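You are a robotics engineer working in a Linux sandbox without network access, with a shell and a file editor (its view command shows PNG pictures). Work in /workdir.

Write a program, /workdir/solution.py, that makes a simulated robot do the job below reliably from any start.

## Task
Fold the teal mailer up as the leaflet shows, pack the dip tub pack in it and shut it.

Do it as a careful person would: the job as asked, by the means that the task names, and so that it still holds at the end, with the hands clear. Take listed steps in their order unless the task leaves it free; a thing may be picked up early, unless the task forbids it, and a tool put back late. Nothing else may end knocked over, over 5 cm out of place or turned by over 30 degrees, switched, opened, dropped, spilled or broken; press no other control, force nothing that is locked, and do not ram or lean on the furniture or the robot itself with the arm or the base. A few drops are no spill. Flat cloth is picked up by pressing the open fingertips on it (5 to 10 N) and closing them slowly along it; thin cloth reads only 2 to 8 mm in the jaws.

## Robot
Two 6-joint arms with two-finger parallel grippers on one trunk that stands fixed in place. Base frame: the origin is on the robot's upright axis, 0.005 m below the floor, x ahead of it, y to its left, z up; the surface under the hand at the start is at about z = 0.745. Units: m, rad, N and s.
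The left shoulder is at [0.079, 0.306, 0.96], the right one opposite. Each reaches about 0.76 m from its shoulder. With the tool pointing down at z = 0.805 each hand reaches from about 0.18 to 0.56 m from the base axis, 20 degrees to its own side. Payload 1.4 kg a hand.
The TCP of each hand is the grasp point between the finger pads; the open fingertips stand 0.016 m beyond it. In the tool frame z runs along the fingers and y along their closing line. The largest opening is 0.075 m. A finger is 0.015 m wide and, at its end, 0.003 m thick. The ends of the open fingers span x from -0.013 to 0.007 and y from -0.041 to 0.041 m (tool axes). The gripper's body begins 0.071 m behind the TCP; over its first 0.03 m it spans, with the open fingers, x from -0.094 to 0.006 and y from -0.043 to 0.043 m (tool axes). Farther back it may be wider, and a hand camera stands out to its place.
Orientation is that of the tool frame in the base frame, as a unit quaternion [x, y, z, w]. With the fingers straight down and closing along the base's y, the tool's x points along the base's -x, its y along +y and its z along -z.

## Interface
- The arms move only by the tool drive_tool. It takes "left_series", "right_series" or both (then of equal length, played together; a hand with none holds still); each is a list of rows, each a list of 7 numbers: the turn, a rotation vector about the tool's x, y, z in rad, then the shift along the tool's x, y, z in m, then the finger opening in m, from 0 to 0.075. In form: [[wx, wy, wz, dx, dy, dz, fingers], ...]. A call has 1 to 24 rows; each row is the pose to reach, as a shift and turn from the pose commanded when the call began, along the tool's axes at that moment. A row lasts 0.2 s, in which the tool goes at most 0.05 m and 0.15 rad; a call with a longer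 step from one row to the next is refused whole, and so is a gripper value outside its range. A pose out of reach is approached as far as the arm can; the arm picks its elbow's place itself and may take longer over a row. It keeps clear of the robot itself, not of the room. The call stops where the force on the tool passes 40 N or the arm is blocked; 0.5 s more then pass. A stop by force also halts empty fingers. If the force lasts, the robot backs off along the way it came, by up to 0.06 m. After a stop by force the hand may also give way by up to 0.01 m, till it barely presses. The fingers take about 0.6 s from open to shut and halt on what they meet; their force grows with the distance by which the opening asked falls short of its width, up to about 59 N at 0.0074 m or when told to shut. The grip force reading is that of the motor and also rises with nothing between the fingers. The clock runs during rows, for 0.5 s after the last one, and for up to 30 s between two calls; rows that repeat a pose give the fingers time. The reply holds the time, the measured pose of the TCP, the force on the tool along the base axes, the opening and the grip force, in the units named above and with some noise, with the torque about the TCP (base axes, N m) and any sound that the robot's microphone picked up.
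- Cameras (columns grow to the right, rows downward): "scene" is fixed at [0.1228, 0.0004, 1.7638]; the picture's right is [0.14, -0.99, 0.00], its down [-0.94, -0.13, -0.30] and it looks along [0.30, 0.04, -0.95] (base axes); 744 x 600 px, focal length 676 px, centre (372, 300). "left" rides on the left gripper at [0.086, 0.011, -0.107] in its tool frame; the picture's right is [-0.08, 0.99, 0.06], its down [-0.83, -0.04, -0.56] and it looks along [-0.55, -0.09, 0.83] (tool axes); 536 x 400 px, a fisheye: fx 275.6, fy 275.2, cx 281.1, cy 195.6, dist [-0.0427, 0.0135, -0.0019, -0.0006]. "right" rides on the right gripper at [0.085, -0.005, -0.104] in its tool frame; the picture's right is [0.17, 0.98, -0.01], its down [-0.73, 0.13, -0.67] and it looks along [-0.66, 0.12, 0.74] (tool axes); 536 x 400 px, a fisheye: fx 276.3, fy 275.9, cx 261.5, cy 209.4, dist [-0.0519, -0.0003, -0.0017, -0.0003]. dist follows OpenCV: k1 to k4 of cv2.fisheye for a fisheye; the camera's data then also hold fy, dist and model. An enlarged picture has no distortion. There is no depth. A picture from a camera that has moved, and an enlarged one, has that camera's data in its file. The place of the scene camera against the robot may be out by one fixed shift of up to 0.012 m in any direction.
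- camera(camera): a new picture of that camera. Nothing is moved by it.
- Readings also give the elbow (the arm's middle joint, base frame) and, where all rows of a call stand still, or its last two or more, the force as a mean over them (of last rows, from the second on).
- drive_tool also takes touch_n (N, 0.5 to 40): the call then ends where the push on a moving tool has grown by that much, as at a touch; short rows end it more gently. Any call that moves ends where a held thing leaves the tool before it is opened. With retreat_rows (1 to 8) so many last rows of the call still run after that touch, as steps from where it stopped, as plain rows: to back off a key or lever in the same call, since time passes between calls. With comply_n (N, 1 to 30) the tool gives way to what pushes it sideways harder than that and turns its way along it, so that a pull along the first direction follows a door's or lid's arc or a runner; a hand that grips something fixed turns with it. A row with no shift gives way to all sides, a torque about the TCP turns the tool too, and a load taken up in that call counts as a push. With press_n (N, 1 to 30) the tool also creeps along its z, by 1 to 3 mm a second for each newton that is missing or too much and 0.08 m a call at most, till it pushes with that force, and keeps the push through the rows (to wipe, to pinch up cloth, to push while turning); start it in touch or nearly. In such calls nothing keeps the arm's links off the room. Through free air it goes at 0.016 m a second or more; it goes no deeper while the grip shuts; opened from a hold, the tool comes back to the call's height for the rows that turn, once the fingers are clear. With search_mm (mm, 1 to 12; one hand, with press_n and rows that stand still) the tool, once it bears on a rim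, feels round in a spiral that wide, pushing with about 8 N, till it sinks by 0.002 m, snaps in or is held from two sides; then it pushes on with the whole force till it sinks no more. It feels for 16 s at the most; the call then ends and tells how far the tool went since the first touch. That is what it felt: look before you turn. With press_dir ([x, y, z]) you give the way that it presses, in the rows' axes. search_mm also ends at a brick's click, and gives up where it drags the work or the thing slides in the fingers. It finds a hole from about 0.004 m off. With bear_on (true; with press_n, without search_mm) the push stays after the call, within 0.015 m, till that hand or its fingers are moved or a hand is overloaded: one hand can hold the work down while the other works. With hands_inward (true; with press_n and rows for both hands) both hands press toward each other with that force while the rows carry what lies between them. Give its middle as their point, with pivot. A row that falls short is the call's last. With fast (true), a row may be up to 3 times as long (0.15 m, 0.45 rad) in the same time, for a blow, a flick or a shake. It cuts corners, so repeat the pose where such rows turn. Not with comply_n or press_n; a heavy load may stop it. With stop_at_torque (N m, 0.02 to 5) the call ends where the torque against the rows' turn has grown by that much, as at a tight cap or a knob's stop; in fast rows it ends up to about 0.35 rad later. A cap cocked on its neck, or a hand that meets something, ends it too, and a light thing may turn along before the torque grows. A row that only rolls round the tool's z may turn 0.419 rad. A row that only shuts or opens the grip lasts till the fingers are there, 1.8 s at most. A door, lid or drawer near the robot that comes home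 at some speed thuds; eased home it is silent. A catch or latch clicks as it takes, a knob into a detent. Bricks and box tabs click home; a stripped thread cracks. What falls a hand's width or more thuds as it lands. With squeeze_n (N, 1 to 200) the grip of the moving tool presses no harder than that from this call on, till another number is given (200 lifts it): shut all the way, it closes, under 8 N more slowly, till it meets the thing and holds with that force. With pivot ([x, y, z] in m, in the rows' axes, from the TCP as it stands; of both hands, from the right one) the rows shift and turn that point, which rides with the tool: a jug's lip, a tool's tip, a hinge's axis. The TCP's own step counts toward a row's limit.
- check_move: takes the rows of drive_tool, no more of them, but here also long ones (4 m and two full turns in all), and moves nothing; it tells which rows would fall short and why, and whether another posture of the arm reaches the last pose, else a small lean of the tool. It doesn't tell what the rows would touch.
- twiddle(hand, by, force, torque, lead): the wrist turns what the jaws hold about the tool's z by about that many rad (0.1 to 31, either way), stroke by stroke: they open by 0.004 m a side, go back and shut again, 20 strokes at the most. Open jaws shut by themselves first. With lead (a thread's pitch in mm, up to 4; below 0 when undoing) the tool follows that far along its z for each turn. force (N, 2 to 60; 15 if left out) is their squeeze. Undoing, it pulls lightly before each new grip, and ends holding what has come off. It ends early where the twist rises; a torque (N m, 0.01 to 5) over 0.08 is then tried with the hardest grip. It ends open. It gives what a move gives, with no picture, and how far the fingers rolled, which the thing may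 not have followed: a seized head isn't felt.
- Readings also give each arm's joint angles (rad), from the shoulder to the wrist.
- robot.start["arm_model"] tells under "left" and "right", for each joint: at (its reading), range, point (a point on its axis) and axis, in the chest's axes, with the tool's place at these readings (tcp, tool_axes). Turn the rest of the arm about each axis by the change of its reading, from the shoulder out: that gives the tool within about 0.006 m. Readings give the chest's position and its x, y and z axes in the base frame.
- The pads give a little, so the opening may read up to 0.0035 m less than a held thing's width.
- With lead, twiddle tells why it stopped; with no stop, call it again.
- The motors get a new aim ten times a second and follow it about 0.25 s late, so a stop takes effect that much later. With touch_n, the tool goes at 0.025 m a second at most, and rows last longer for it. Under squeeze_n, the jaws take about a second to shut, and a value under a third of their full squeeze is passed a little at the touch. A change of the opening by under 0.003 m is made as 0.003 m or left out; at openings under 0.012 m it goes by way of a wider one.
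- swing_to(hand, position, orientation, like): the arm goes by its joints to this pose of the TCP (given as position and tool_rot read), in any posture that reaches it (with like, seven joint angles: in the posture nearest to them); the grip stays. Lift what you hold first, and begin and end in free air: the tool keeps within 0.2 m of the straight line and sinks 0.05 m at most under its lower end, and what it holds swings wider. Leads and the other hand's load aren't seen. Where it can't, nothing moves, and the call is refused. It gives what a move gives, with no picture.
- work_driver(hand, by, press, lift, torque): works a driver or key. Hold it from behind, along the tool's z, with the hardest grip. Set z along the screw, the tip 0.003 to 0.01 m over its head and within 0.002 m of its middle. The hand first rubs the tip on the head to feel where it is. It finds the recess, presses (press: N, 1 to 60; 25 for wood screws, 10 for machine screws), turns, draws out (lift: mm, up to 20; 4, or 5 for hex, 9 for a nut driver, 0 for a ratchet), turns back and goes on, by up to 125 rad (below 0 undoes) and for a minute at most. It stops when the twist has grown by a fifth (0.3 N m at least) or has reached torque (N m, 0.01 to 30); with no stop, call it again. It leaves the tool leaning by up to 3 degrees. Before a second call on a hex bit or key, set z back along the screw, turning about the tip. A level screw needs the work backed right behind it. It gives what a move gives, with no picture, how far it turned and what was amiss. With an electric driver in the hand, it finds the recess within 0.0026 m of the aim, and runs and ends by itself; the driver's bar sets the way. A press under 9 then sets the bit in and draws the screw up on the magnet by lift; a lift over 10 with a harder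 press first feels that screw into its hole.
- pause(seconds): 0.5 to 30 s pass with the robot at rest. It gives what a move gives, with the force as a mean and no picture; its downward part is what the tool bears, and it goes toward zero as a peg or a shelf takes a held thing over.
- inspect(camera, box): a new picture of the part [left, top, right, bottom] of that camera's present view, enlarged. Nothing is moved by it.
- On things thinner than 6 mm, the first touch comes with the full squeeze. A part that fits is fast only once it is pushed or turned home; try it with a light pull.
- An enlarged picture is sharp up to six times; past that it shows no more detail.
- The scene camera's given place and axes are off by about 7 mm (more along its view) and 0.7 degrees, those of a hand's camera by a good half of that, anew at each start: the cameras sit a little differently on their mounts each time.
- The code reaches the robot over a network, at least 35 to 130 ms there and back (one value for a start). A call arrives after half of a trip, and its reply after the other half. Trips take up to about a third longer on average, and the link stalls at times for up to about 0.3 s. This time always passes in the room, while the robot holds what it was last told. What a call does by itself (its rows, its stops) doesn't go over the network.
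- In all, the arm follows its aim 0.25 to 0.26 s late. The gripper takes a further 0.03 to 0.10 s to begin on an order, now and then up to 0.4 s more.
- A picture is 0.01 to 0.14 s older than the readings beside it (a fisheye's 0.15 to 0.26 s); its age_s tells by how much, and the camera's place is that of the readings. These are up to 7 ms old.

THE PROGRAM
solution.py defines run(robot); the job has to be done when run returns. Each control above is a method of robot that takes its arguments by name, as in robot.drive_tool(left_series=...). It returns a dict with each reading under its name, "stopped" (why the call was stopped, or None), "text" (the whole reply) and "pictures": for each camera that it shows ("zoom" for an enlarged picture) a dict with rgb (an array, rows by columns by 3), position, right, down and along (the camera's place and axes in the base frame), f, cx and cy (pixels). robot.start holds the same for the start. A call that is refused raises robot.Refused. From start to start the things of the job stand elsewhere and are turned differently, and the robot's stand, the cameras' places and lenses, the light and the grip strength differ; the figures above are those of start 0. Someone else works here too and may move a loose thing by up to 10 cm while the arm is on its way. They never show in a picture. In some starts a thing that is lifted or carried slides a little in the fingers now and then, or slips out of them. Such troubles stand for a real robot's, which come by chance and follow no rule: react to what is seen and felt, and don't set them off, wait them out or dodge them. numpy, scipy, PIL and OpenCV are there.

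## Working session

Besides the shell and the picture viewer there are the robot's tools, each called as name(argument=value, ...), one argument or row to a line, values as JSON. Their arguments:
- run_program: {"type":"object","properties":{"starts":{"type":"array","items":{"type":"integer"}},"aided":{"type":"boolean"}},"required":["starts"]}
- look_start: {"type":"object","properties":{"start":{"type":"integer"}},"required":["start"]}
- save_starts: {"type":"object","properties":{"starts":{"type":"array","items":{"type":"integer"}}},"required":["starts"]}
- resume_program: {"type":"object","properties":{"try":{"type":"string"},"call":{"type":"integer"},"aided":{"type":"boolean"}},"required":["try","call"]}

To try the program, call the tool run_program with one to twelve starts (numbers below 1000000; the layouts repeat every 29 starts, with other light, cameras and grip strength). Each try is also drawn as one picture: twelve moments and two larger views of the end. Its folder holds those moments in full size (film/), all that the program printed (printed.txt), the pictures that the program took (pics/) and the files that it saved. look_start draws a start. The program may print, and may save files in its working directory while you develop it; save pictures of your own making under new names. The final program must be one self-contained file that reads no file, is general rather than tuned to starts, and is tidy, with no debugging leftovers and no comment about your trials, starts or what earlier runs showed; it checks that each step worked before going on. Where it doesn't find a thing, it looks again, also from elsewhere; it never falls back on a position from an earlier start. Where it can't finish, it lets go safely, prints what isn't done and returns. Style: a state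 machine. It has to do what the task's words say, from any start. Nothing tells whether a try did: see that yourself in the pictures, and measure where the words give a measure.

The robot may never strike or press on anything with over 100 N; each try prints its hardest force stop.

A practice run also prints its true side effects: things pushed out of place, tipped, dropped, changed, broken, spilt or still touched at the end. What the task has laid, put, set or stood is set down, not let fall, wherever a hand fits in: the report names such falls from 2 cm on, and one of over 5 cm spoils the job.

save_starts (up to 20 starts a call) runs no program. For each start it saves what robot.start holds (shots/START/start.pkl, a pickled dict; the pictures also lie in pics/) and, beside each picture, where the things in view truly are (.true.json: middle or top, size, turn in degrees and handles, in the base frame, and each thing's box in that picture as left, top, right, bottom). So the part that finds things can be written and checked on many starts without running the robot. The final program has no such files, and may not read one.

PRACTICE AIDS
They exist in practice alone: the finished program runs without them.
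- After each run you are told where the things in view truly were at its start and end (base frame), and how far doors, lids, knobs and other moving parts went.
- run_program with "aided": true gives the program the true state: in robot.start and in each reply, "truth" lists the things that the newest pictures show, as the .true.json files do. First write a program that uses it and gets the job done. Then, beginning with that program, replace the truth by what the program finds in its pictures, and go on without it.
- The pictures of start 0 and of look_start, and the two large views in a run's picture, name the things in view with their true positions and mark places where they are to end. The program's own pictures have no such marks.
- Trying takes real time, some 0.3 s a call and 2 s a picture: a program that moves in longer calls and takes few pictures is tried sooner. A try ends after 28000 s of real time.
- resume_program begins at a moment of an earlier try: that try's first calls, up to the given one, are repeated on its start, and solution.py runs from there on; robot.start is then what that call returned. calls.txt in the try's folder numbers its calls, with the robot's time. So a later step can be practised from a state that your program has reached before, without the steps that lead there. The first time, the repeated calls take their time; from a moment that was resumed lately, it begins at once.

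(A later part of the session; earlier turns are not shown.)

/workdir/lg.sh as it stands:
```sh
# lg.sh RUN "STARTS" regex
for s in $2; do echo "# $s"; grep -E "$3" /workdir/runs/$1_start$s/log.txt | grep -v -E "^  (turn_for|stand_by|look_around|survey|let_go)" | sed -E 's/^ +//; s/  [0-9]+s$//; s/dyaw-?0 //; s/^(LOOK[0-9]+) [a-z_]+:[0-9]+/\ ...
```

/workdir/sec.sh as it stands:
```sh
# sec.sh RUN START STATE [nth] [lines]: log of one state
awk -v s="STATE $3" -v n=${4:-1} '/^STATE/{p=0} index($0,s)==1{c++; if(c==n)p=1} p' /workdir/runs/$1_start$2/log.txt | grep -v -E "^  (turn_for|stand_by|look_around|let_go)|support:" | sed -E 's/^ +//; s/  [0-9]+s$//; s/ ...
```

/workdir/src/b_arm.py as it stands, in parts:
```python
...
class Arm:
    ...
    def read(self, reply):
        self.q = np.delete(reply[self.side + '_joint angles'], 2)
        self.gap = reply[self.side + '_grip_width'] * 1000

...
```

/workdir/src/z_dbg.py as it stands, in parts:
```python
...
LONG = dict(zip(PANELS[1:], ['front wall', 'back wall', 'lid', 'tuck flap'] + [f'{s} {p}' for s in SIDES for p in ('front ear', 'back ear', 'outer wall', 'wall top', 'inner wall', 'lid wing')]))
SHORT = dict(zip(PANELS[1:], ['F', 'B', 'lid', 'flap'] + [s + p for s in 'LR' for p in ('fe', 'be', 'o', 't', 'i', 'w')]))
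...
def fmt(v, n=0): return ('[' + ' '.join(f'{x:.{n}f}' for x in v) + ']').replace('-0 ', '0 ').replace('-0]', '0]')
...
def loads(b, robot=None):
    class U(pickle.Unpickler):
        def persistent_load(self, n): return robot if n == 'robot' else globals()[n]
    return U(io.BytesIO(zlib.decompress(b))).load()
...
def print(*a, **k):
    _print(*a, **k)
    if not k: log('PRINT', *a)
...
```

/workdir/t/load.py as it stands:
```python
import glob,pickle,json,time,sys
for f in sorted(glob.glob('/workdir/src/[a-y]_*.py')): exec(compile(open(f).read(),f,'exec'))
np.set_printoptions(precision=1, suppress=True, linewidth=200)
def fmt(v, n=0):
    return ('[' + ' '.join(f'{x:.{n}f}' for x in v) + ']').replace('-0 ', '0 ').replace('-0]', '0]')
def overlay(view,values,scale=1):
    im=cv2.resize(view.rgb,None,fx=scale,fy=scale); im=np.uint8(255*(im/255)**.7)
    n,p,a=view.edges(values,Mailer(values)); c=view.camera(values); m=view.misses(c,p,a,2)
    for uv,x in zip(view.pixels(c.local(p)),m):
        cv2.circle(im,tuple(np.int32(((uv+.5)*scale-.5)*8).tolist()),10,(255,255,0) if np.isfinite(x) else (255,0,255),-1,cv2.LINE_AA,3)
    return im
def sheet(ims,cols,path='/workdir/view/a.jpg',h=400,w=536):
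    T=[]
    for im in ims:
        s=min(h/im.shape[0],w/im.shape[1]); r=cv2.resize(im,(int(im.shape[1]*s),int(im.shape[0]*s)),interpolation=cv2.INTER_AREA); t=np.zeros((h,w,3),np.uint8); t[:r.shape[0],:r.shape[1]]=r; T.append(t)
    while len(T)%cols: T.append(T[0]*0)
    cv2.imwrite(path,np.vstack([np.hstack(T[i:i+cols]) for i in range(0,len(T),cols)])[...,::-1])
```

run_program(
  starts=[3,17,0,23,25,26,27,28,30,33,37,39],
  aided=true,
)

```text
start 3: the program ran to its end; ended at 975 s after 768 calls; force stops 0; side effects: none; picture: runs/092_start3/film.png
truly, at the start (base frame, m): teal mailer middle [0.477, 0.074, 0.737], turned -62.0 degrees; dip tub pack middle [0.674, -0.263, 0.756], turned -84.0 degrees; teal mailer inside top [0.481, 0.076, 0.739], turned -62.0 degrees; teal mailer left front ear middle [0.342, 0.14, 0.737], turned to -0.0 degrees (shut 90.0, open 0.0); teal mailer left wall top middle [0.397, 0.223, 0.737], turned to 0.0 degrees (shut 90.0, open 0.0); teal mailer left outer wall middle [0.414, 0.192, 0.737], turned to -0.0 degrees (shut 90.0, open 0.0); teal mailer left inner wall middle [0.38, 0.254, 0.737], turned to 0.0 degrees (shut 90.0, open 0.0); teal mailer front wall middle [0.399, 0.032, 0.737], turned to 0.0 degrees (shut 90.0, open 0.0); teal mailer left back ear middle [0.496, 0.224, 0.737], turned to 0.0 degrees (shut 90.0, open 0.0); teal mailer back wall middle [0.556, 0.117, 0.737], turned to -0.0 degrees (shut 90.0, open 0.0); teal mailer right front ear middle [0.458, -0.075, 0.737], turned to -0.0 degrees (shut 90.0, open 0.0); teal mailer left lid wing middle [0.58, 0.259, 0.737], turned to 0.0 degrees (shut 90.0, open 0.0); teal mailer right outer wall middle [0.541, -0.043, 0.737],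 turned to -0.0 degrees (shut 90.0, open 0.0); teal mailer lid middle [0.633, 0.159, 0.737], turned to -0.0 degrees (shut 90.0, open 0.0); teal mailer right wall top middle [0.558, -0.074, 0.737], turned to 0.0 degrees (shut 90.0, open 0.0); teal mailer right back ear middle [0.613, 0.009, 0.737], turned to 0.0 degrees (shut 90.0, open 0.0)
truly, at the end (base frame, m): teal mailer middle [0.4, -0.006, 0.737], turned -90.0 degrees; teal mailer inside top [0.404, -0.006, 0.739], turned -90.0 degrees
truly, parts that move: teal mailer left front ear turns from 90 (shut) to 0 (open) degrees: -0 at the start, -0 to 162.2 on the way, 89.5 at the end; teal mailer left wall top turns from 90 (shut) to 0 (open) degrees: 0 at the start, 0 to 99.3 on the way, 81.6 at the end; teal mailer left outer wall turns from 90 (shut) to 0 (open) degrees: -0 at the start, -0.4 to 90.5 on the way, 89.6 at the end; teal mailer left inner wall turns from 90 (shut) to 0 (open) degrees: 0 at the start, 0 to 111.8 on the way, 97.7 at the end; teal mailer front wall turns from 90 (shut) to 0 (open) degrees: 0 at the start, -6.4 to 108.9 on the way, 89.2 at the end; teal mailer left back ear turns from 90 (shut) to 0 (open) degrees: 0 at the start, -0.1 to 161.5 on the way, 89.5 at the end; teal mailer back wall turns from 90 (shut) to 0 (open) degrees: -0 at the start, -0 to 134.5 on the way, 91.2 at the end; teal mailer right front ear turns from 90 (shut) to 0 (open) degrees: -0 at the start, -0 to 164.1 on the way, 89.5 at the end
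park_pack: the pack has been moved
The mailer is folded, packed and shut.

start 17: the program ran to its end; ended at 933 s after 733 calls; force stops 0; side effects: none; picture: runs/092_start17/film.png
truly, at the start (base frame, m): teal mailer middle [0.347, 0.068, 0.742], turned -120.0 degrees; dip tub pack middle [0.461, -0.249, 0.761], turned 102.0 degrees; teal mailer inside top [0.35, 0.066, 0.744], turned -120.0 degrees; teal mailer left front ear middle [0.339, 0.216, 0.742], turned to -0.0 degrees (shut 90.0, open 0.0); teal mailer left outer wall middle [0.414, 0.183, 0.742], turned to -0.0 degrees (shut 90.0, open 0.0); teal mailer left wall top middle [0.431, 0.212, 0.742], turned to 0.0 degrees (shut 90.0, open 0.0); teal mailer front wall middle [0.276, 0.109, 0.742], turned to -0.0 degrees (shut 90.0, open 0.0); teal mailer left inner wall middle [0.447, 0.24, 0.742], turned to 0.0 degrees (shut 90.0, open 0.0); teal mailer left back ear middle [0.479, 0.134, 0.742], turned to 0.0 degrees (shut 90.0, open 0.0); teal mailer back wall middle [0.418, 0.026, 0.742], turned to -0.0 degrees (shut 90.0, open 0.0); teal mailer left lid wing middle [0.546, 0.084, 0.742], turned to 0.0 degrees (shut 90.0, open 0.0); teal mailer right front ear middle [0.214, 0.001, 0.742], turned to -0.0 degrees (shut 90.0, open 0.0); teal mailer lid middle [0.488, -0.015, 0.742], turned to -0.0 degrees (shut 90.0, open 0.0); teal mailer right outer wall middle [0.279, -0.048, 0.742], turned to 0.0 degrees (shut 90.0, open 0.0); teal mailer right back ear middle [0.354, -0.081, 0.742], turned to 0.0 degrees (shut 90.0, open 0.0); teal mailer right wall top middle [0.263, -0.077, 0.742], turned to 0.0 degrees (shut 90.0, open 0.0)
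truly, at the end (base frame, m): teal mailer middle [0.396, 0.0, 0.742], turned -90.0 degrees; teal mailer inside top [0.4, 0.0, 0.744], turned -90.0 degrees
truly, parts that move: teal mailer left front ear turns from 90 (shut) to 0 (open) degrees: -0 at the start, -0 to 166.3 on the way, 89.5 at the end; teal mailer left outer wall turns from 90 (shut) to 0 (open) degrees: -0 at the start, -0.1 to 90.7 on the way, 89.6 at the end; teal mailer left wall top turns from 90 (shut) to 0 (open) degrees: 0 at the start, 0 to 93 on the way, 80 at the end; teal mailer front wall turns from 90 (shut) to 0 (open) degrees: -0 at the start, -0 to 109.6 on the way, 89.3 at the end; teal mailer left inner wall turns from 90 (shut) to 0 (open) degrees: 0 at the start, 0 to 112.2 on the way, 99.2 at the end; teal mailer left back ear turns from 90 (shut) to 0 (open) degrees: 0 at the start, -0.1 to 159.7 on the way, 89.5 at the end; teal mailer back wall turns from 90 (shut) to 0 (open) degrees: -0 at the start, -0 to 135.1 on the way, 91.1 at the end; teal mailer left lid wing turns from 90 (shut) to 0 (open) degrees: 0 at the start, 0 to 158.2 on the way, 94.1 at the end
The mailer is folded, packed and shut.

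start 0: the program ran to its end; ended at 967 s after 775 calls; force stops 0; side effects: none; picture: runs/092_start0/film.png
truly, at the start (base frame, m): teal mailer middle [0.331, 0.26, 0.746], turned -92.0 degrees; dip tub pack middle [0.43, 0.019, 0.765], turned 107.0 degrees; teal mailer inside top [0.335, 0.26, 0.748], turned -92.0 degrees; teal mailer left outer wall middle [0.336, 0.389, 0.746], turned to -0.0 degrees (shut 90.0, open 0.0); teal mailer left wall top middle [0.337, 0.422, 0.746], turned to 0.0 degrees (shut 90.0, open 0.0); teal mailer left front ear middle [0.251, 0.384, 0.746], turned to -0.0 degrees (shut 90.0, open 0.0); teal mailer left inner wall middle [0.338, 0.454, 0.746], turned to 0.0 degrees (shut 90.0, open 0.0); teal mailer left back ear middle [0.42, 0.378, 0.746], turned to 0.0 degrees (shut 90.0, open 0.0); teal mailer front wall middle [0.245, 0.263, 0.746], turned to 0.0 degrees (shut 90.0, open 0.0); teal mailer back wall middle [0.417, 0.257, 0.746], turned to -0.0 degrees (shut 90.0, open 0.0); teal mailer left lid wing middle [0.506, 0.363, 0.746], turned to 0.0 degrees (shut 90.0, open 0.0); teal mailer lid middle [0.501, 0.253, 0.746], turned to -0.0 degrees (shut 90.0, open 0.0); teal mailer right front ear middle [0.241, 0.142, 0.746], turned to -0.0 degrees (shut 90.0, open 0.0); teal mailer right outer wall middle [0.326, 0.131, 0.746], turned to -0.0 degrees (shut 90.0, open 0.0); teal mailer right back ear middle [0.411, 0.136, 0.746], turned to 0.0 degrees (shut 90.0, open 0.0); teal mailer right wall top middle [0.325, 0.098, 0.746], turned to 0.0 degrees (shut 90.0, open 0.0)
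truly, at the end (base frame, m): teal mailer middle [0.396, 0.002, 0.746], turned -93.0 degrees; teal mailer inside top [0.4, 0.002, 0.748], turned -93.0 degrees
truly, parts that move: teal mailer left outer wall turns from 90 (shut) to 0 (open) degrees: -0 at the start, -0.9 to 90.6 on the way, 89.6 at the end; teal mailer left wall top turns from 90 (shut) to 0 (open) degrees: 0 at the start, 0 to 99.2 on the way, 79.3 at the end; teal mailer left front ear turns from 90 (shut) to 0 (open) degrees: -0 at the start, -0 to 164.9 on the way, 89.5 at the end; teal mailer left inner wall turns from 90 (shut) to 0 (open) degrees: 0 at the start, 0 to 102.4 on the way, 99.9 at the end; teal mailer left back ear turns from 90 (shut) to 0 (open) degrees: 0 at the start, -0.1 to 164.9 on the way, 89.5 at the end; teal mailer front wall turns from 90 (shut) to 0 (open) degrees: 0 at the start, -2.6 to 110.1 on the way, 89.5 at the end; teal mailer back wall turns from 90 (shut) to 0 (open) degrees: -0 at the start, -0 to 135.9 on the way, 90.9 at the end; teal mailer left lid wing turns from 90 (shut) to 0 (open) degrees: 0 at the start, 0 to 158.9 on the way, 94.5 at the end
The mailer is folded, packed and shut.

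start 23: the program ran to its end; ended at 924 s after 709 calls; force stops 0; side effects: none; picture: runs/092_start23/film.png
truly, at the start (base frame, m): teal mailer middle [0.355, 0.074, 0.739], turned -90.0 degrees; dip tub pack middle [0.336, -0.248, 0.757], turned 127.0 degrees; teal mailer inside top [0.358, 0.074, 0.74], turned -90.0 degrees; teal mailer left outer wall middle [0.354, 0.196, 0.739], turned to -0.0 degrees (shut 90.0, open 0.0); teal mailer left wall top middle [0.354, 0.228, 0.739], turned to 0.0 degrees (shut 90.0, open 0.0); teal mailer left back ear middle [0.431, 0.185, 0.739], turned to 0.0 degrees (shut 90.0, open 0.0); teal mailer left front ear middle [0.278, 0.185, 0.739], turned to -0.0 degrees (shut 90.0, open 0.0); teal mailer left inner wall middle [0.354, 0.259, 0.739], turned to 0.0 degrees (shut 90.0, open 0.0); teal mailer right inner wall middle [0.355, -0.112, 0.739], turned to 0.0 degrees (shut 90.0, open 0.0); teal mailer right wall top middle [0.355, -0.08, 0.739], turned to 0.0 degrees (shut 90.0, open 0.0); teal mailer back wall middle [0.433, 0.074, 0.739], turned to -0.0 degrees (shut 90.0, open 0.0); teal mailer front wall middle [0.277, 0.074, 0.739], turned to -0.0 degrees (shut 90.0, open 0.0); teal mailer right outer wall middle [0.355, -0.048, 0.739], turned to -0.0 degrees (shut 90.0, open 0.0); teal mailer right front ear middle [0.278, -0.038, 0.739], turned to -0.0 degrees (shut 90.0, open 0.0); teal mailer left lid wing middle [0.509, 0.177, 0.739], turned to 0.0 degrees (shut 90.0, open 0.0); teal mailer right back ear middle [0.431, -0.038, 0.739], turned to 0.0 degrees (shut 90.0, open 0.0)
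truly, at the end (base frame, m): teal mailer middle [0.388, 0.003, 0.739], turned -90.0 degrees
truly, parts that move: teal mailer left outer wall turns from 90 (shut) to 0 (open) degrees: -0 at the start, -0.2 to 90.5 on the way, 89.6 at the end; teal mailer left wall top turns from 90 (shut) to 0 (open) degrees: 0 at the start, 0 to 99.5 on the way, 79.2 at the end; teal mailer left back ear turns from 90 (shut) to 0 (open) degrees: 0 at the start, -0.1 to 155 on the way, 89.4 at the end; teal mailer left front ear turns from 90 (shut) to 0 (open) degrees: -0 at the start, -0 to 165.3 on the way, 89.4 at the end; teal mailer left inner wall turns from 90 (shut) to 0 (open) degrees: 0 at the start, 0 to 112.3 on the way, 99.9 at the end; teal mailer right inner wall turns from 90 (shut) to 0 (open) degrees: 0 at the start, 0 to 112.7 on the way, 99.3 at the end; teal mailer right wall top turns from 90 (shut) to 0 (open) degrees: 0 at the start, 0 to 99.6 on the way, 79.9 at the end; teal mailer back wall turns from 90 (shut) to 0 (open) degrees: -0 at the start, -0 to 134.3 on the way, 91.3 at the end
The mailer is folded, packed and shut.

start 25: the program ran to its end; ended at 932 s after 733 calls; force stops 0; side effects: none; picture: runs/092_start25/film.png
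truly, at the start (base frame, m): teal mailer middle [0.336, 0.212, 0.734], turned -98.0 degrees; dip tub pack middle [0.371, -0.057, 0.752], turned -155.0 degrees; teal mailer inside top [0.34, 0.211, 0.735], turned -98.0 degrees; teal mailer left front ear middle [0.278, 0.338, 0.734], turned to -0.0 degrees (shut 90.0, open 0.0); teal mailer left outer wall middle [0.354, 0.335, 0.734], turned to -0.0 degrees (shut 90.0, open 0.0); teal mailer left wall top middle [0.359, 0.364, 0.734], turned to 0.0 degrees (shut 90.0, open 0.0); teal mailer left inner wall middle [0.363, 0.394, 0.734], turned to 0.0 degrees (shut 90.0, open 0.0); teal mailer front wall middle [0.26, 0.223, 0.734], turned to -0.0 degrees (shut 90.0, open 0.0); teal mailer left back ear middle [0.428, 0.316, 0.734], turned to 0.0 degrees (shut 90.0, open 0.0); teal mailer back wall middle [0.413, 0.201, 0.734], turned to -0.0 degrees (shut 90.0, open 0.0); teal mailer left lid wing middle [0.503, 0.293, 0.734], turned to 0.0 degrees (shut 90.0, open 0.0); teal mailer right front ear middle [0.244, 0.108, 0.734], turned to -0.0 degrees (shut 90.0, open 0.0); teal mailer right outer wall middle [0.318, 0.089, 0.734], turned to -0.0 degrees (shut 90.0, open 0.0); teal mailer lid middle [0.488, 0.189, 0.734], turned to -0.0 degrees (shut 90.0, open 0.0); teal mailer right back ear middle [0.394, 0.086, 0.734], turned to 0.0 degrees (shut 90.0, open 0.0); teal mailer right wall top middle [0.313, 0.059, 0.734], turned to 0.0 degrees (shut 90.0, open 0.0)
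truly, at the end (base frame, m): teal mailer middle [0.395, -0.013, 0.734], turned -92.0 degrees; teal mailer inside top [0.399, -0.014, 0.735], turned -92.0 degrees
truly, parts that move: teal mailer left front ear turns from 90 (shut) to 0 (open) degrees: -0 at the start, -0 to 166 on the way, 89.4 at the end; teal mailer left outer wall turns from 90 (shut) to 0 (open) degrees: -0 at the start, -0.1 to 90.6 on the way, 89.6 at the end; teal mailer left wall top turns from 90 (shut) to 0 (open) degrees: 0 at the start, 0 to 99.2 on the way, 79.5 at the end; teal mailer left inner wall turns from 90 (shut) to 0 (open) degrees: 0 at the start, 0 to 111 on the way, 99.6 at the end; teal mailer front wall turns from 90 (shut) to 0 (open) degrees: -0 at the start, -1.5 to 109.6 on the way, 89 at the end; teal mailer left back ear turns from 90 (shut) to 0 (open) degrees: 0 at the start, -0.1 to 159.8 on the way, 89.5 at the end; teal mailer back wall turns from 90 (shut) to 0 (open) degrees: -0 at the start, -0 to 135.1 on the way, 91.4 at the end; teal mailer left lid wing turns from 90 (shut) to 0 (open) degrees: 0 at the start, 0 to 160 on the way, 95.2 at the end
The mailer is folded, packed and shut.

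start 26: the program ran to its end; ended at 991 s after 794 calls; force stops 0; side effects: none; picture: runs/092_start26/film.png
truly, at the start (base frame, m): teal mailer middle [0.378, 0.218, 0.746], turned -92.0 degrees; dip tub pack middle [0.52, -0.086, 0.765], turned -66.0 degrees; teal mailer inside top [0.383, 0.218, 0.748], turned -92.0 degrees; teal mailer left front ear middle [0.3, 0.343, 0.746], turned to -0.0 degrees (shut 90.0, open 0.0); teal mailer left outer wall middle [0.383, 0.347, 0.746], turned to -0.0 degrees (shut 90.0, open 0.0); teal mailer left wall top middle [0.384, 0.379, 0.746], turned to 0.0 degrees (shut 90.0, open 0.0); teal mailer left inner wall middle [0.385, 0.41, 0.746], turned to 0.0 degrees (shut 90.0, open 0.0); teal mailer front wall middle [0.295, 0.221, 0.746], turned to 0.0 degrees (shut 90.0, open 0.0); teal mailer left back ear middle [0.465, 0.337, 0.746], turned to 0.0 degrees (shut 90.0, open 0.0); teal mailer back wall middle [0.462, 0.216, 0.746], turned to -0.0 degrees (shut 90.0, open 0.0); teal mailer left lid wing middle [0.548, 0.323, 0.746], turned to 0.0 degrees (shut 90.0, open 0.0); teal mailer right front ear middle [0.292, 0.1, 0.746], turned to -0.0 degrees (shut 90.0, open 0.0); teal mailer right outer wall middle [0.374, 0.089, 0.746], turned to -0.0 degrees (shut 90.0, open 0.0); teal mailer lid middle [0.544, 0.213, 0.746], turned to -0.0 degrees (shut 90.0, open 0.0); teal mailer right back ear middle [0.457, 0.094, 0.746], turned to 0.0 degrees (shut 90.0, open 0.0); teal mailer right wall top middle [0.373, 0.058, 0.746], turned to 0.0 degrees (shut 90.0, open 0.0)
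truly, at the end (base frame, m): teal mailer middle [0.395, -0.007, 0.746], turned -91.0 degrees
truly, parts that move: teal mailer left front ear turns from 90 (shut) to 0 (open) degrees: -0 at the start, -0 to 164.5 on the way, 89.5 at the end; teal mailer left outer wall turns from 90 (shut) to 0 (open) degrees: -0 at the start, -0.1 to 90.7 on the way, 89.6 at the end; teal mailer left wall top turns from 90 (shut) to 0 (open) degrees: 0 at the start, 0 to 98.9 on the way, 80 at the end; teal mailer left inner wall turns from 90 (shut) to 0 (open) degrees: 0 at the start, 0 to 112.1 on the way, 99.1 at the end; teal mailer front wall turns from 90 (shut) to 0 (open) degrees: 0 at the start, -0.7 to 109.2 on the way, 89.1 at the end; teal mailer left back ear turns from 90 (shut) to 0 (open) degrees: 0 at the start, -0.1 to 159 on the way, 89.5 at the end; teal mailer back wall turns from 90 (shut) to 0 (open) degrees: -0 at the start, -0 to 134.6 on the way, 91.3 at the end; teal mailer left lid wing turns from 90 (shut) to 0 (open) degrees: 0 at the start, 0 to 158.8 on the way, 89.4 at the end
The mailer is folded, packed and shut.

start 27: the program ran to its end; ended at 1030 s after 800 calls; force stops 0; side effects: none; picture: runs/092_start27/film.png
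truly, at the start (base frame, m): teal mailer middle [0.402, 0.172, 0.743], turned -79.0 degrees; dip tub pack middle [0.427, -0.145, 0.762], turned -92.0 degrees; teal mailer inside top [0.406, 0.173, 0.745], turned -79.0 degrees; teal mailer left front ear middle [0.306, 0.277, 0.743], turned to -0.0 degrees (shut 90.0, open 0.0); teal mailer front wall middle [0.327, 0.158, 0.743], turned to -0.0 degrees (shut 90.0, open 0.0); teal mailer left outer wall middle [0.378, 0.299, 0.743], turned to 0.0 degrees (shut 90.0, open 0.0); teal mailer left wall top middle [0.373, 0.329, 0.743], turned to 0.0 degrees (shut 90.0, open 0.0); teal mailer left inner wall middle [0.367, 0.358, 0.743], turned to 0.0 degrees (shut 90.0, open 0.0); teal mailer left back ear middle [0.454, 0.305, 0.743], turned to 0.0 degrees (shut 90.0, open 0.0); teal mailer back wall middle [0.478, 0.186, 0.743], turned to -0.0 degrees (shut 90.0, open 0.0); teal mailer right front ear middle [0.35, 0.039, 0.743], turned to -0.0 degrees (shut 90.0, open 0.0); teal mailer right outer wall middle [0.426, 0.045, 0.743], turned to -0.0 degrees (shut 90.0, open 0.0); teal mailer left lid wing middle [0.531, 0.309, 0.743], turned to 0.0 degrees (shut 90.0, open 0.0); teal mailer lid middle [0.552, 0.2, 0.743], turned to -0.0 degrees (shut 90.0, open 0.0); teal mailer right back ear middle [0.499, 0.067, 0.743], turned to 0.0 degrees (shut 90.0, open 0.0); teal mailer right wall top middle [0.432, 0.015, 0.743], turned to 0.0 degrees (shut 90.0, open 0.0)
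truly, at the end (base frame, m): teal mailer middle [0.392, -0.004, 0.743], turned -92.0 degrees
truly, parts that move: teal mailer left front ear turns from 90 (shut) to 0 (open) degrees: -0 at the start, -0 to 165.5 on the way, 89.4 at the end; teal mailer front wall turns from 90 (shut) to 0 (open) degrees: -0 at the start, -1.4 to 109.1 on the way, 89.1 at the end; teal mailer left outer wall turns from 90 (shut) to 0 (open) degrees: 0 at the start, -0.1 to 90.7 on the way, 89.6 at the end; teal mailer left wall top turns from 90 (shut) to 0 (open) degrees: 0 at the start, 0 to 98.9 on the way, 79.8 at the end; teal mailer left inner wall turns from 90 (shut) to 0 (open) degrees: 0 at the start, 0 to 112.7 on the way, 99.3 at the end; teal mailer left back ear turns from 90 (shut) to 0 (open) degrees: 0 at the start, 0 to 157.2 on the way, 89.4 at the end; teal mailer back wall turns from 90 (shut) to 0 (open) degrees: -0 at the start, -0 to 131.5 on the way, 91.4 at the end; teal mailer right front ear turns from 90 (shut) to 0 (open) degrees: -0 at the start, -0 to 164.6 on the way, 89.4 at the end
park_pack: the pack is not where it was
The mailer is folded, packed and shut.

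start 28: the program ran to its end; ended at 935 s after 752 calls; force stops 0; side effects: none; picture: runs/092_start28/film.png
truly, at the start (base frame, m): teal mailer middle [0.45, 0.156, 0.739], turned -103.0 degrees; dip tub pack middle [0.528, -0.228, 0.757], turned 104.0 degrees; teal mailer inside top [0.454, 0.155, 0.74], turned -103.0 degrees; teal mailer front wall middle [0.371, 0.175, 0.739], turned to 0.0 degrees (shut 90.0, open 0.0); teal mailer left front ear middle [0.399, 0.289, 0.739], turned to -0.0 degrees (shut 90.0, open 0.0); teal mailer left outer wall middle [0.478, 0.278, 0.739], turned to -0.0 degrees (shut 90.0, open 0.0); teal mailer right front ear middle [0.345, 0.06, 0.739], turned to -0.0 degrees (shut 90.0, open 0.0); teal mailer left wall top middle [0.485, 0.307, 0.739], turned to 0.0 degrees (shut 90.0, open 0.0); teal mailer left inner wall middle [0.492, 0.336, 0.739], turned to 0.0 degrees (shut 90.0, open 0.0); teal mailer right outer wall middle [0.422, 0.035, 0.739], turned to -0.0 degrees (shut 90.0, open 0.0); teal mailer back wall middle [0.529, 0.138, 0.739], turned to -0.0 degrees (shut 90.0, open 0.0); teal mailer left back ear middle [0.555, 0.253, 0.739], turned to 0.0 degrees (shut 90.0, open 0.0); teal mailer right wall top middle [0.415, 0.006, 0.739], turned to 0.0 degrees (shut 90.0, open 0.0); teal mailer right inner wall middle [0.408, -0.023, 0.739], turned to 0.0 degrees (shut 90.0, open 0.0); teal mailer right back ear middle [0.501, 0.023, 0.739], turned to 0.0 degrees (shut 90.0, open 0.0); teal mailer lid middle [0.607, 0.12, 0.739], turned to -0.0 degrees (shut 90.0, open 0.0)
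truly, at the end (base frame, m): teal mailer middle [0.385, 0.001, 0.739], turned -91.0 degrees
truly, parts that move: teal mailer front wall turns from 90 (shut) to 0 (open) degrees: 0 at the start, -4.3 to 108.8 on the way, 89.1 at the end; teal mailer left front ear turns from 90 (shut) to 0 (open) degrees: -0 at the start, -0 to 164.5 on the way, 89.5 at the end; teal mailer left outer wall turns from 90 (shut) to 0 (open) degrees: -0 at the start, -0.3 to 90.7 on the way, 89.6 at the end; teal mailer right front ear turns from 90 (shut) to 0 (open) degrees: -0 at the start, -0 to 164.4 on the way, 89.5 at the end; teal mailer left wall top turns from 90 (shut) to 0 (open) degrees: 0 at the start, 0 to 98.5 on the way, 79 at the end; teal mailer left inner wall turns from 90 (shut) to 0 (open) degrees: 0 at the start, 0 to 109.2 on the way, 100.1 at the end; teal mailer right outer wall turns from 90 (shut) to 0 (open) degrees: -0 at the start, -0.1 to 90.5 on the way, 89.6 at the end; teal mailer back wall turns from 90 (shut) to 0 (open) degrees: -0 at the start, -0 to 133.3 on the way, 91.4 at the end
The mailer is folded, packed and shut.

start 30: the program ran to its end; ended at 947 s after 726 calls; force stops 0; side effects: none; picture: runs/092_start30/film.png
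truly, at the start (base frame, m): teal mailer middle [0.304, 0.076, 0.737], turned -93.0 degrees; dip tub pack middle [0.604, -0.197, 0.756], turned 151.0 degrees; teal mailer inside top [0.308, 0.076, 0.738], turned -93.0 degrees; teal mailer left back ear middle [0.387, 0.187, 0.737], turned to 0.0 degrees (shut 90.0, open 0.0); teal mailer left outer wall middle [0.311, 0.199, 0.737], turned to -0.0 degrees (shut 90.0, open 0.0); teal mailer back wall middle [0.382, 0.072, 0.737], turned to -0.0 degrees (shut 90.0, open 0.0); teal mailer left wall top middle [0.313, 0.229, 0.737], turned to 0.0 degrees (shut 90.0, open 0.0); teal mailer left lid wing middle [0.465, 0.171, 0.737], turned to 0.0 degrees (shut 90.0, open 0.0); teal mailer left inner wall middle [0.314, 0.259, 0.737], turned to 0.0 degrees (shut 90.0, open 0.0); teal mailer lid middle [0.459, 0.068, 0.737], turned to -0.0 degrees (shut 90.0, open 0.0); teal mailer left front ear middle [0.234, 0.195, 0.737], turned to -0.0 degrees (shut 90.0, open 0.0); teal mailer front wall middle [0.227, 0.08, 0.737], turned to -0.0 degrees (shut 90.0, open 0.0); teal mailer tuck flap middle [0.531, 0.064, 0.737], turned to -0.0 degrees (shut 90.0, open 0.0); teal mailer right back ear middle [0.375, -0.043, 0.737], turned to 0.0 degrees (shut 90.0, open 0.0); teal mailer right lid wing middle [0.453, -0.036, 0.737], turned to 0.0 degrees (shut 90.0, open 0.0); teal mailer right outer wall middle [0.298, -0.047, 0.737], turned to -0.0 degrees (shut 90.0, open 0.0)
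truly, at the end (base frame, m): teal mailer middle [0.379, -0.004, 0.737], turned -91.0 degrees
truly, parts that move: teal mailer left back ear turns from 90 (shut) to 0 (open) degrees: 0 at the start, -0.1 to 157.1 on the way, 89.5 at the end; teal mailer left outer wall turns from 90 (shut) to 0 (open) degrees: -0 at the start, -0.3 to 90.5 on the way, 89.6 at the end; teal mailer back wall turns from 90 (shut) to 0 (open) degrees: -0 at the start, -0 to 135.3 on the way, 91.3 at the end; teal mailer left wall top turns from 90 (shut) to 0 (open) degrees: 0 at the start, 0 to 99 on the way, 79.6 at the end; teal mailer left lid wing turns from 90 (shut) to 0 (open) degrees: 0 at the start, 0 to 156.8 on the way, 93.2 at the end; teal mailer left inner wall turns from 90 (shut) to 0 (open) degrees: 0 at the start, 0 to 102.9 on the way, 99.5 at the end; teal mailer lid turns from 90 (shut) to 0 (open) degrees: -0 at the start, -9.7 to 91.4 on the way, 91.4 at the end; teal mailer left front ear turns from 90 (shut) to 0 (open) degrees: -0 at the start, -0 to 166.8 on the way, 89.4 at the end
fold_flap: the mailer does not look as expected
The mailer is folded, packed and shut.

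start 33: the program ran to its end; ended at 937 s after 733 calls; force stops 0; side effects: none; picture: runs/092_start33/film.png
truly, at the start (base frame, m): teal mailer middle [0.312, 0.12, 0.734], turned -111.0 degrees; dip tub pack middle [0.367, -0.157, 0.753], turned 137.0 degrees; teal mailer inside top [0.317, 0.118, 0.735], turned -111.0 degrees; teal mailer left outer wall middle [0.358, 0.24, 0.734], turned to -0.0 degrees (shut 90.0, open 0.0); teal mailer left wall top middle [0.369, 0.269, 0.734], turned to 0.0 degrees (shut 90.0, open 0.0); teal mailer left front ear middle [0.277, 0.265, 0.734], turned to -0.0 degrees (shut 90.0, open 0.0); teal mailer left inner wall middle [0.38, 0.297, 0.734], turned to 0.0 degrees (shut 90.0, open 0.0); teal mailer left back ear middle [0.435, 0.204, 0.734], turned to 0.0 degrees (shut 90.0, open 0.0); teal mailer right inner wall middle [0.245, -0.058, 0.734], turned to 0.0 degrees (shut 90.0, open 0.0); teal mailer right back ear middle [0.348, -0.025, 0.734], turned to 0.0 degrees (shut 90.0, open 0.0); teal mailer right wall top middle [0.256, -0.029, 0.734], turned to 0.0 degrees (shut 90.0, open 0.0); teal mailer front wall middle [0.232, 0.15, 0.734], turned to 0.0 degrees (shut 90.0, open 0.0); teal mailer right outer wall middle [0.267, 0.0, 0.734], turned to -0.0 degrees (shut 90.0, open 0.0); teal mailer right lid wing middle [0.434, -0.044, 0.734], turned to 0.0 degrees (shut 90.0, open 0.0); teal mailer back wall middle [0.393, 0.089, 0.734], turned to -0.0 degrees (shut 90.0, open 0.0); teal mailer left lid wing middle [0.512, 0.161, 0.734], turned to 0.0 degrees (shut 90.0, open 0.0)
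truly, at the end (base frame, m): teal mailer middle [0.381, -0.007, 0.734], turned -91.0 degrees
truly, parts that move: teal mailer left outer wall turns from 90 (shut) to 0 (open) degrees: -0 at the start, -0.1 to 90.6 on the way, 89.6 at the end; teal mailer left wall top turns from 90 (shut) to 0 (open) degrees: 0 at the start, 0 to 99.2 on the way, 80.6 at the end; teal mailer left front ear turns from 90 (shut) to 0 (open) degrees: -0 at the start, -0 to 166.1 on the way, 89.5 at the end; teal mailer left inner wall turns from 90 (shut) to 0 (open) degrees: 0 at the start, 0 to 109.6 on the way, 98.6 at the end; teal mailer left back ear turns from 90 (shut) to 0 (open) degrees: 0 at the start, -0.2 to 159.2 on the way, 89.5 at the end; teal mailer right inner wall turns from 90 (shut) to 0 (open) degrees: 0 at the start, 0 to 111.4 on the way, 99.7 at the end; teal mailer right back ear turns from 90 (shut) to 0 (open) degrees: 0 at the start, -0.3 to 159.4 on the way, 89.5 at the end; teal mailer right wall top turns from 90 (shut) to 0 (open) degrees: 0 at the start, 0 to 99.3 on the way, 79.4 at the end
The mailer is folded, packed and shut.

start 37: the program ran to its end; ended at 1023 s after 758 calls; force stops 0; side effects: none; picture: runs/092_start37/film.png
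truly, at the start (base frame, m): teal mailer middle [0.461, 0.312, 0.751], turned -121.0 degrees; dip tub pack middle [0.664, -0.042, 0.77], turned 66.0 degrees; teal mailer inside top [0.464, 0.31, 0.753], turned -121.0 degrees; teal mailer right front ear middle [0.337, 0.25, 0.751], turned to -0.0 degrees (shut 90.0, open 0.0); teal mailer front wall middle [0.395, 0.351, 0.751], turned to -0.0 degrees (shut 90.0, open 0.0); teal mailer right outer wall middle [0.397, 0.204, 0.751], turned to -0.0 degrees (shut 90.0, open 0.0); teal mailer right wall top middle [0.382, 0.178, 0.751], turned to 0.0 degrees (shut 90.0, open 0.0); teal mailer right inner wall middle [0.367, 0.153, 0.751], turned to 0.0 degrees (shut 90.0, open 0.0); teal mailer right back ear middle [0.467, 0.173, 0.751], turned to 0.0 degrees (shut 90.0, open 0.0); teal mailer left front ear middle [0.456, 0.45, 0.751], turned to -0.0 degrees (shut 90.0, open 0.0); teal mailer back wall middle [0.527, 0.272, 0.751], turned to -0.0 degrees (shut 90.0, open 0.0); teal mailer left outer wall middle [0.525, 0.419, 0.751], turned to -0.0 degrees (shut 90.0, open 0.0); teal mailer right lid wing middle [0.538, 0.143, 0.751], turned to 0.0 degrees (shut 90.0, open 0.0); teal mailer left wall top middle [0.541, 0.445, 0.751], turned to 0.0 degrees (shut 90.0, open 0.0); teal mailer lid middle [0.592, 0.234, 0.751], turned to -0.0 degrees (shut 90.0, open 0.0); teal mailer left back ear middle [0.586, 0.373, 0.751], turned to 0.0 degrees (shut 90.0, open 0.0)
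truly, at the end (base frame, m): teal mailer middle [0.397, -0.004, 0.751], turned -93.0 degrees; teal mailer inside top [0.401, -0.004, 0.753], turned -93.0 degrees
truly, parts that move: teal mailer right front ear turns from 90 (shut) to 0 (open) degrees: -0 at the start, -0 to 164.6 on the way, 89.4 at the end; teal mailer front wall turns from 90 (shut) to 0 (open) degrees: -0 at the start, -1.6 to 109 on the way, 89.2 at the end; teal mailer right outer wall turns from 90 (shut) to 0 (open) degrees: -0 at the start, -0 to 90.5 on the way, 89.6 at the end; teal mailer right wall top turns from 90 (shut) to 0 (open) degrees: 0 at the start, -0.1 to 99.7 on the way, 80.6 at the end; teal mailer right inner wall turns from 90 (shut) to 0 (open) degrees: 0 at the start, -0.1 to 112.8 on the way, 98.8 at the end; teal mailer right back ear turns from 90 (shut) to 0 (open) degrees: 0 at the start, -0.1 to 159.1 on the way, 89.4 at the end; teal mailer left front ear turns from 90 (shut) to 0 (open) degrees: -0 at the start, -0 to 163.7 on the way, 89.4 at the end; teal mailer back wall turns from 90 (shut) to 0 (open) degrees: -0 at the start, -0 to 131.9 on the way, 91.2 at the end
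The mailer is folded, packed and shut.

start 39: the program ran to its end; ended at 1006 s after 767 calls; force stops 0; side effects: none; picture: runs/092_start39/film.png
truly, at the start (base frame, m): teal mailer middle [0.326, 0.118, 0.733], turned -134.0 degrees; dip tub pack middle [0.486, -0.241, 0.752], turned -45.0 degrees; teal mailer inside top [0.329, 0.115, 0.735], turned -134.0 degrees; teal mailer front wall middle [0.266, 0.177, 0.733], turned to 0.0 degrees (shut 90.0, open 0.0); teal mailer left front ear middle [0.35, 0.262, 0.733], turned to -0.0 degrees (shut 90.0, open 0.0); teal mailer right front ear middle [0.183, 0.09, 0.733], turned to -0.0 degrees (shut 90.0, open 0.0); teal mailer left outer wall middle [0.415, 0.209, 0.733], turned to -0.0 degrees (shut 90.0, open 0.0); teal mailer back wall middle [0.387, 0.059, 0.733], turned to -0.0 degrees (shut 90.0, open 0.0); teal mailer right outer wall middle [0.237, 0.027, 0.733], turned to -0.0 degrees (shut 90.0, open 0.0); teal mailer left wall top middle [0.437, 0.232, 0.733], turned to 0.0 degrees (shut 90.0, open 0.0); teal mailer right wall top middle [0.215, 0.004, 0.733], turned to 0.0 degrees (shut 90.0, open 0.0); teal mailer left back ear middle [0.469, 0.146, 0.733], turned to 0.0 degrees (shut 90.0, open 0.0); teal mailer right back ear middle [0.302, -0.025, 0.733], turned to 0.0 degrees (shut 90.0, open 0.0); teal mailer left inner wall middle [0.459, 0.255, 0.733], turned to 0.0 degrees (shut 90.0, open 0.0); teal mailer right inner wall middle [0.193, -0.018, 0.733], turned to 0.0 degrees (shut 90.0, open 0.0); teal mailer lid middle [0.446, 0.002, 0.733], turned to -0.0 degrees (shut 90.0, open 0.0)
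truly, at the end (base frame, m): teal mailer middle [0.375, -0.003, 0.733], turned -91.0 degrees; teal mailer inside top [0.379, -0.004, 0.735], turned -91.0 degrees
truly, parts that move: teal mailer front wall turns from 90 (shut) to 0 (open) degrees: 0 at the start, -1.4 to 109.6 on the way, 89.1 at the end; teal mailer left front ear turns from 90 (shut) to 0 (open) degrees: -0 at the start, -0 to 166 on the way, 89.5 at the end; teal mailer right front ear turns from 90 (shut) to 0 (open) degrees: -0 at the start, -0 to 165 on the way, 89.5 at the end; teal mailer left outer wall turns from 90 (shut) to 0 (open) degrees: -0 at the start, -0.6 to 90.6 on the way, 89.6 at the end; teal mailer back wall turns from 90 (shut) to 0 (open) degrees: -0 at the start, -0 to 135.8 on the way, 91.3 at the end; teal mailer right outer wall turns from 90 (shut) to 0 (open) degrees: -0 at the start, -0.4 to 90.5 on the way, 89.6 at the end; teal mailer left wall top turns from 90 (shut) to 0 (open) degrees: 0 at the start, 0 to 99.3 on the way, 79.5 at the end; teal mailer right wall top turns from 90 (shut) to 0 (open) degrees: 0 at the start, 0 to 99.6 on the way, 79.5 at the end
The mailer is folded, packed and shut.
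```

```bash
cd /workdir && cat > t/ends.py <<'EOF'
exec(open('/workdir/t/load.py').read()); exec(open('/workdir/src/z_dbg.py').read().split("def caller")[0])
for d in sorted(glob.glob(f'/workdir/runs/{sys.argv[1]}_*')):
    f=max(glob.glob(d+'/look_*.bin'),key=lambda p:int(p.split('_')[-1][:-4])); b,v,T,c=loads(open(f,'rb').read())
    print(d[14:], fmt(b['size']), ' '.join(f"{SHORT[h]}={T[n]['now']:.0f}" for h,n in LONG.items() if n in T and 'ear' not in h and 'outer' not in h), fmt(np.array(T['dip tub pack']['centre'])*1000-np.array(T['teal mailer']['centre'])*1000))
EOF
python3 t/ends.py 092; sh sec.sh 092 30 fold_flap 1 20; sh lg.sh 092 "30" 'STATE|PRINT' | tail -12; sh sec.sh 092 26 fold_wing_left 1 20
```

```text
092_start0 [99 56 59] F=90 B=91 lid=92 flap=88 Lt=79 Li=100 Lw=94 Rt=79 Ri=100 Rw=93 [-3 -5 22]
092_start17 [103 53 58] F=89 B=91 lid=91 flap=88 Lt=80 Li=99 Lw=94 Rt=80 Ri=99 Rw=94 [6 -2 22]
092_start23 [92 49 57] F=89 B=91 lid=91 flap=88 Lt=79 Li=100 Lw=93 Rt=80 Ri=99 Rw=94 [-3 -5 21]
092_start25 [97 51 53] F=89 B=91 lid=91 flap=88 Lt=80 Li=100 Lw=95 Rt=80 Ri=99 Rw=94 [3 0 21]
092_start26 [100 55 56] F=89 B=91 lid=91 flap=88 Lt=80 Li=99 Lw=89 Rt=80 Ri=99 Rw=97 [1 -3 22]
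092_start27 [101 50 53] F=89 B=91 lid=91 flap=88 Lt=80 Li=99 Lw=96 Rt=80 Ri=99 Rw=96 [3 -3 22]
092_start28 [97 54 54] F=89 B=91 lid=91 flap=88 Lt=79 Li=100 Lw=93 Rt=80 Ri=99 Rw=93 [0 0 21]
092_start3 [100 57 64] F=89 B=91 lid=91 flap=88 Lt=82 Li=98 Lw=94 Rt=81 Ri=98 Rw=96 [5 -1 22]
092_start30 [96 51 54] F=89 B=91 lid=91 flap=88 Lt=80 Li=100 Lw=93 Rt=80 Ri=100 Rw=94 [0 -5 22]
092_start33 [100 58 55] F=89 B=91 lid=91 flap=89 Lt=81 Li=99 Lw=95 Rt=79 Ri=100 Rw=94 [0 -4 22]
092_start37 [97 50 53] F=89 B=91 lid=92 flap=88 Lt=82 Li=97 Lw=95 Rt=81 Ri=99 Rw=94 [0 -1 22]
092_start39 [98 56 57] F=89 B=91 lid=91 flap=88 Lt=80 Li=100 Lw=94 Rt=80 Ri=100 Rw=95 [1 -3 22]
STATE fold_flap call 471 t=626 real=1134
LOOK35 ok 231/277 [437 -6 -90] d[-2 0 0] F:89/90 B:90/89
71 r[95 -53 89] e[-2 -1 -1] F[1 0 2] g33.3 
72 r[61 -51 37] e[1 1 -1] F[-1 0 -2] g33.3 
16 r[61 -50 38] e[0 2 0] F[-1 0 -1] g2.5 m[391 -6 737 -90 0] 
51 r[54 -61 38] e[-1 1 0] F[0 0 0] g2.5 m[379 0 737 -90 0] 
75 r[62 -49 36] e[2 2 -1] F[-1 0 -9] g2.5 
LOOK36 ok 201/323 [427 -1 -90] d[-3 -1 0] F:90/90 B:90/89
06 l[108 52 177] e[-3 -1 2] F[0 0 0] g50.6 
07 l[65 52 170] e[0 -1 1] F[0 0 -1] g50.6 
16 l[64 53 170] e[-1 1 1] F[0 0 -1] g2.1 
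09 l[69 62 152] e[4 1 1] F[0 -1 -1] g2.2 B=86 lid=-10 flap=99 
11 l[65 47 163] e[0 1 2] F[-2 4 -2] g2.2 m[383 -1 737 -93 0] B=89 lid=-0 flap=61 
12 l[144 16 182] e[-2 1 2] F[0 -1 0] g35.4 flap=57 
LOOK37 BAD 94/222 [427 -1 -90] d[-6 0 0] dyaw2 F:90/90 B:90/89
PRINT fold_flap: the mailer does not look as expected
FAILED fold_flap
STATE roll_side_right call 384 t=514 real=942
STATE find_pack call 423 t=558 real=1053
STATE put_pack_in call 436 t=578 real=1079
STATE fold_flap call 471 t=626 real=1134
PRINT fold_flap: the mailer does not look as expected
STATE take_stock call 511 t=677 real=1258
STATE crease_wing_right call 521 t=691 real=1278
STATE fold_wing_right call 555 t=734 real=1372
STATE crease_wing_left call 588 t=775 real=1483
STATE fold_wing_left call 624 t=819 real=1583
STATE shut_lid call 657 t=860 real=1696
PRINT The mailer is folded, packed and shut.
STATE fold_wing_left call 690 t=864 real=1733
52 l[194 70 100] e[-2 0 0] F[1 0 2] g50.8 
LOOK56 ok 290/347 [454 1 -90] d[2 4 0] dyaw1 F:90/90 B:90/90
54 l[115 71 98] e[0 1 -2] F[0 0 0] g50.8 
55 l[116 46 100] e[1 2 0] F[0 0 0] g50.8 
56 l[107 34 100] e[0 0 -1] F[-1 -2 0] g50.8 lid=3 Lw=54 
56 l[99 33 101] e[2 5 1] F[-3 -1 0] g50.8 Lw=70 
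56 l[99 26 100] e[2 -2 -1] F[-3 0 0] g50.8 Lw=76 
56 l[86 26 101] e[-1 -1 1] F[-2 0 0] g51.2 lid=0 Lw=100 
57 l[69 32 101] e[0 -3 1] F[-2 1 0] g45.0 B=89 lid=-2 Lw=129 
58 l[66 46 98] e[2 2 -2] F[-1 -1 0] g12.7 Lw=159 
61 l[99 29 103] e[-1 1 2] F[0 1 0] g34.4 lid=0 Lw=90 
62 l[152 29 101] e[3 2 0] F[-1 0 -1] g50.5 
LOOK59 ok 231/303 [455 0 -91] d[2 5 -1] F:90/90 B:90/90
```

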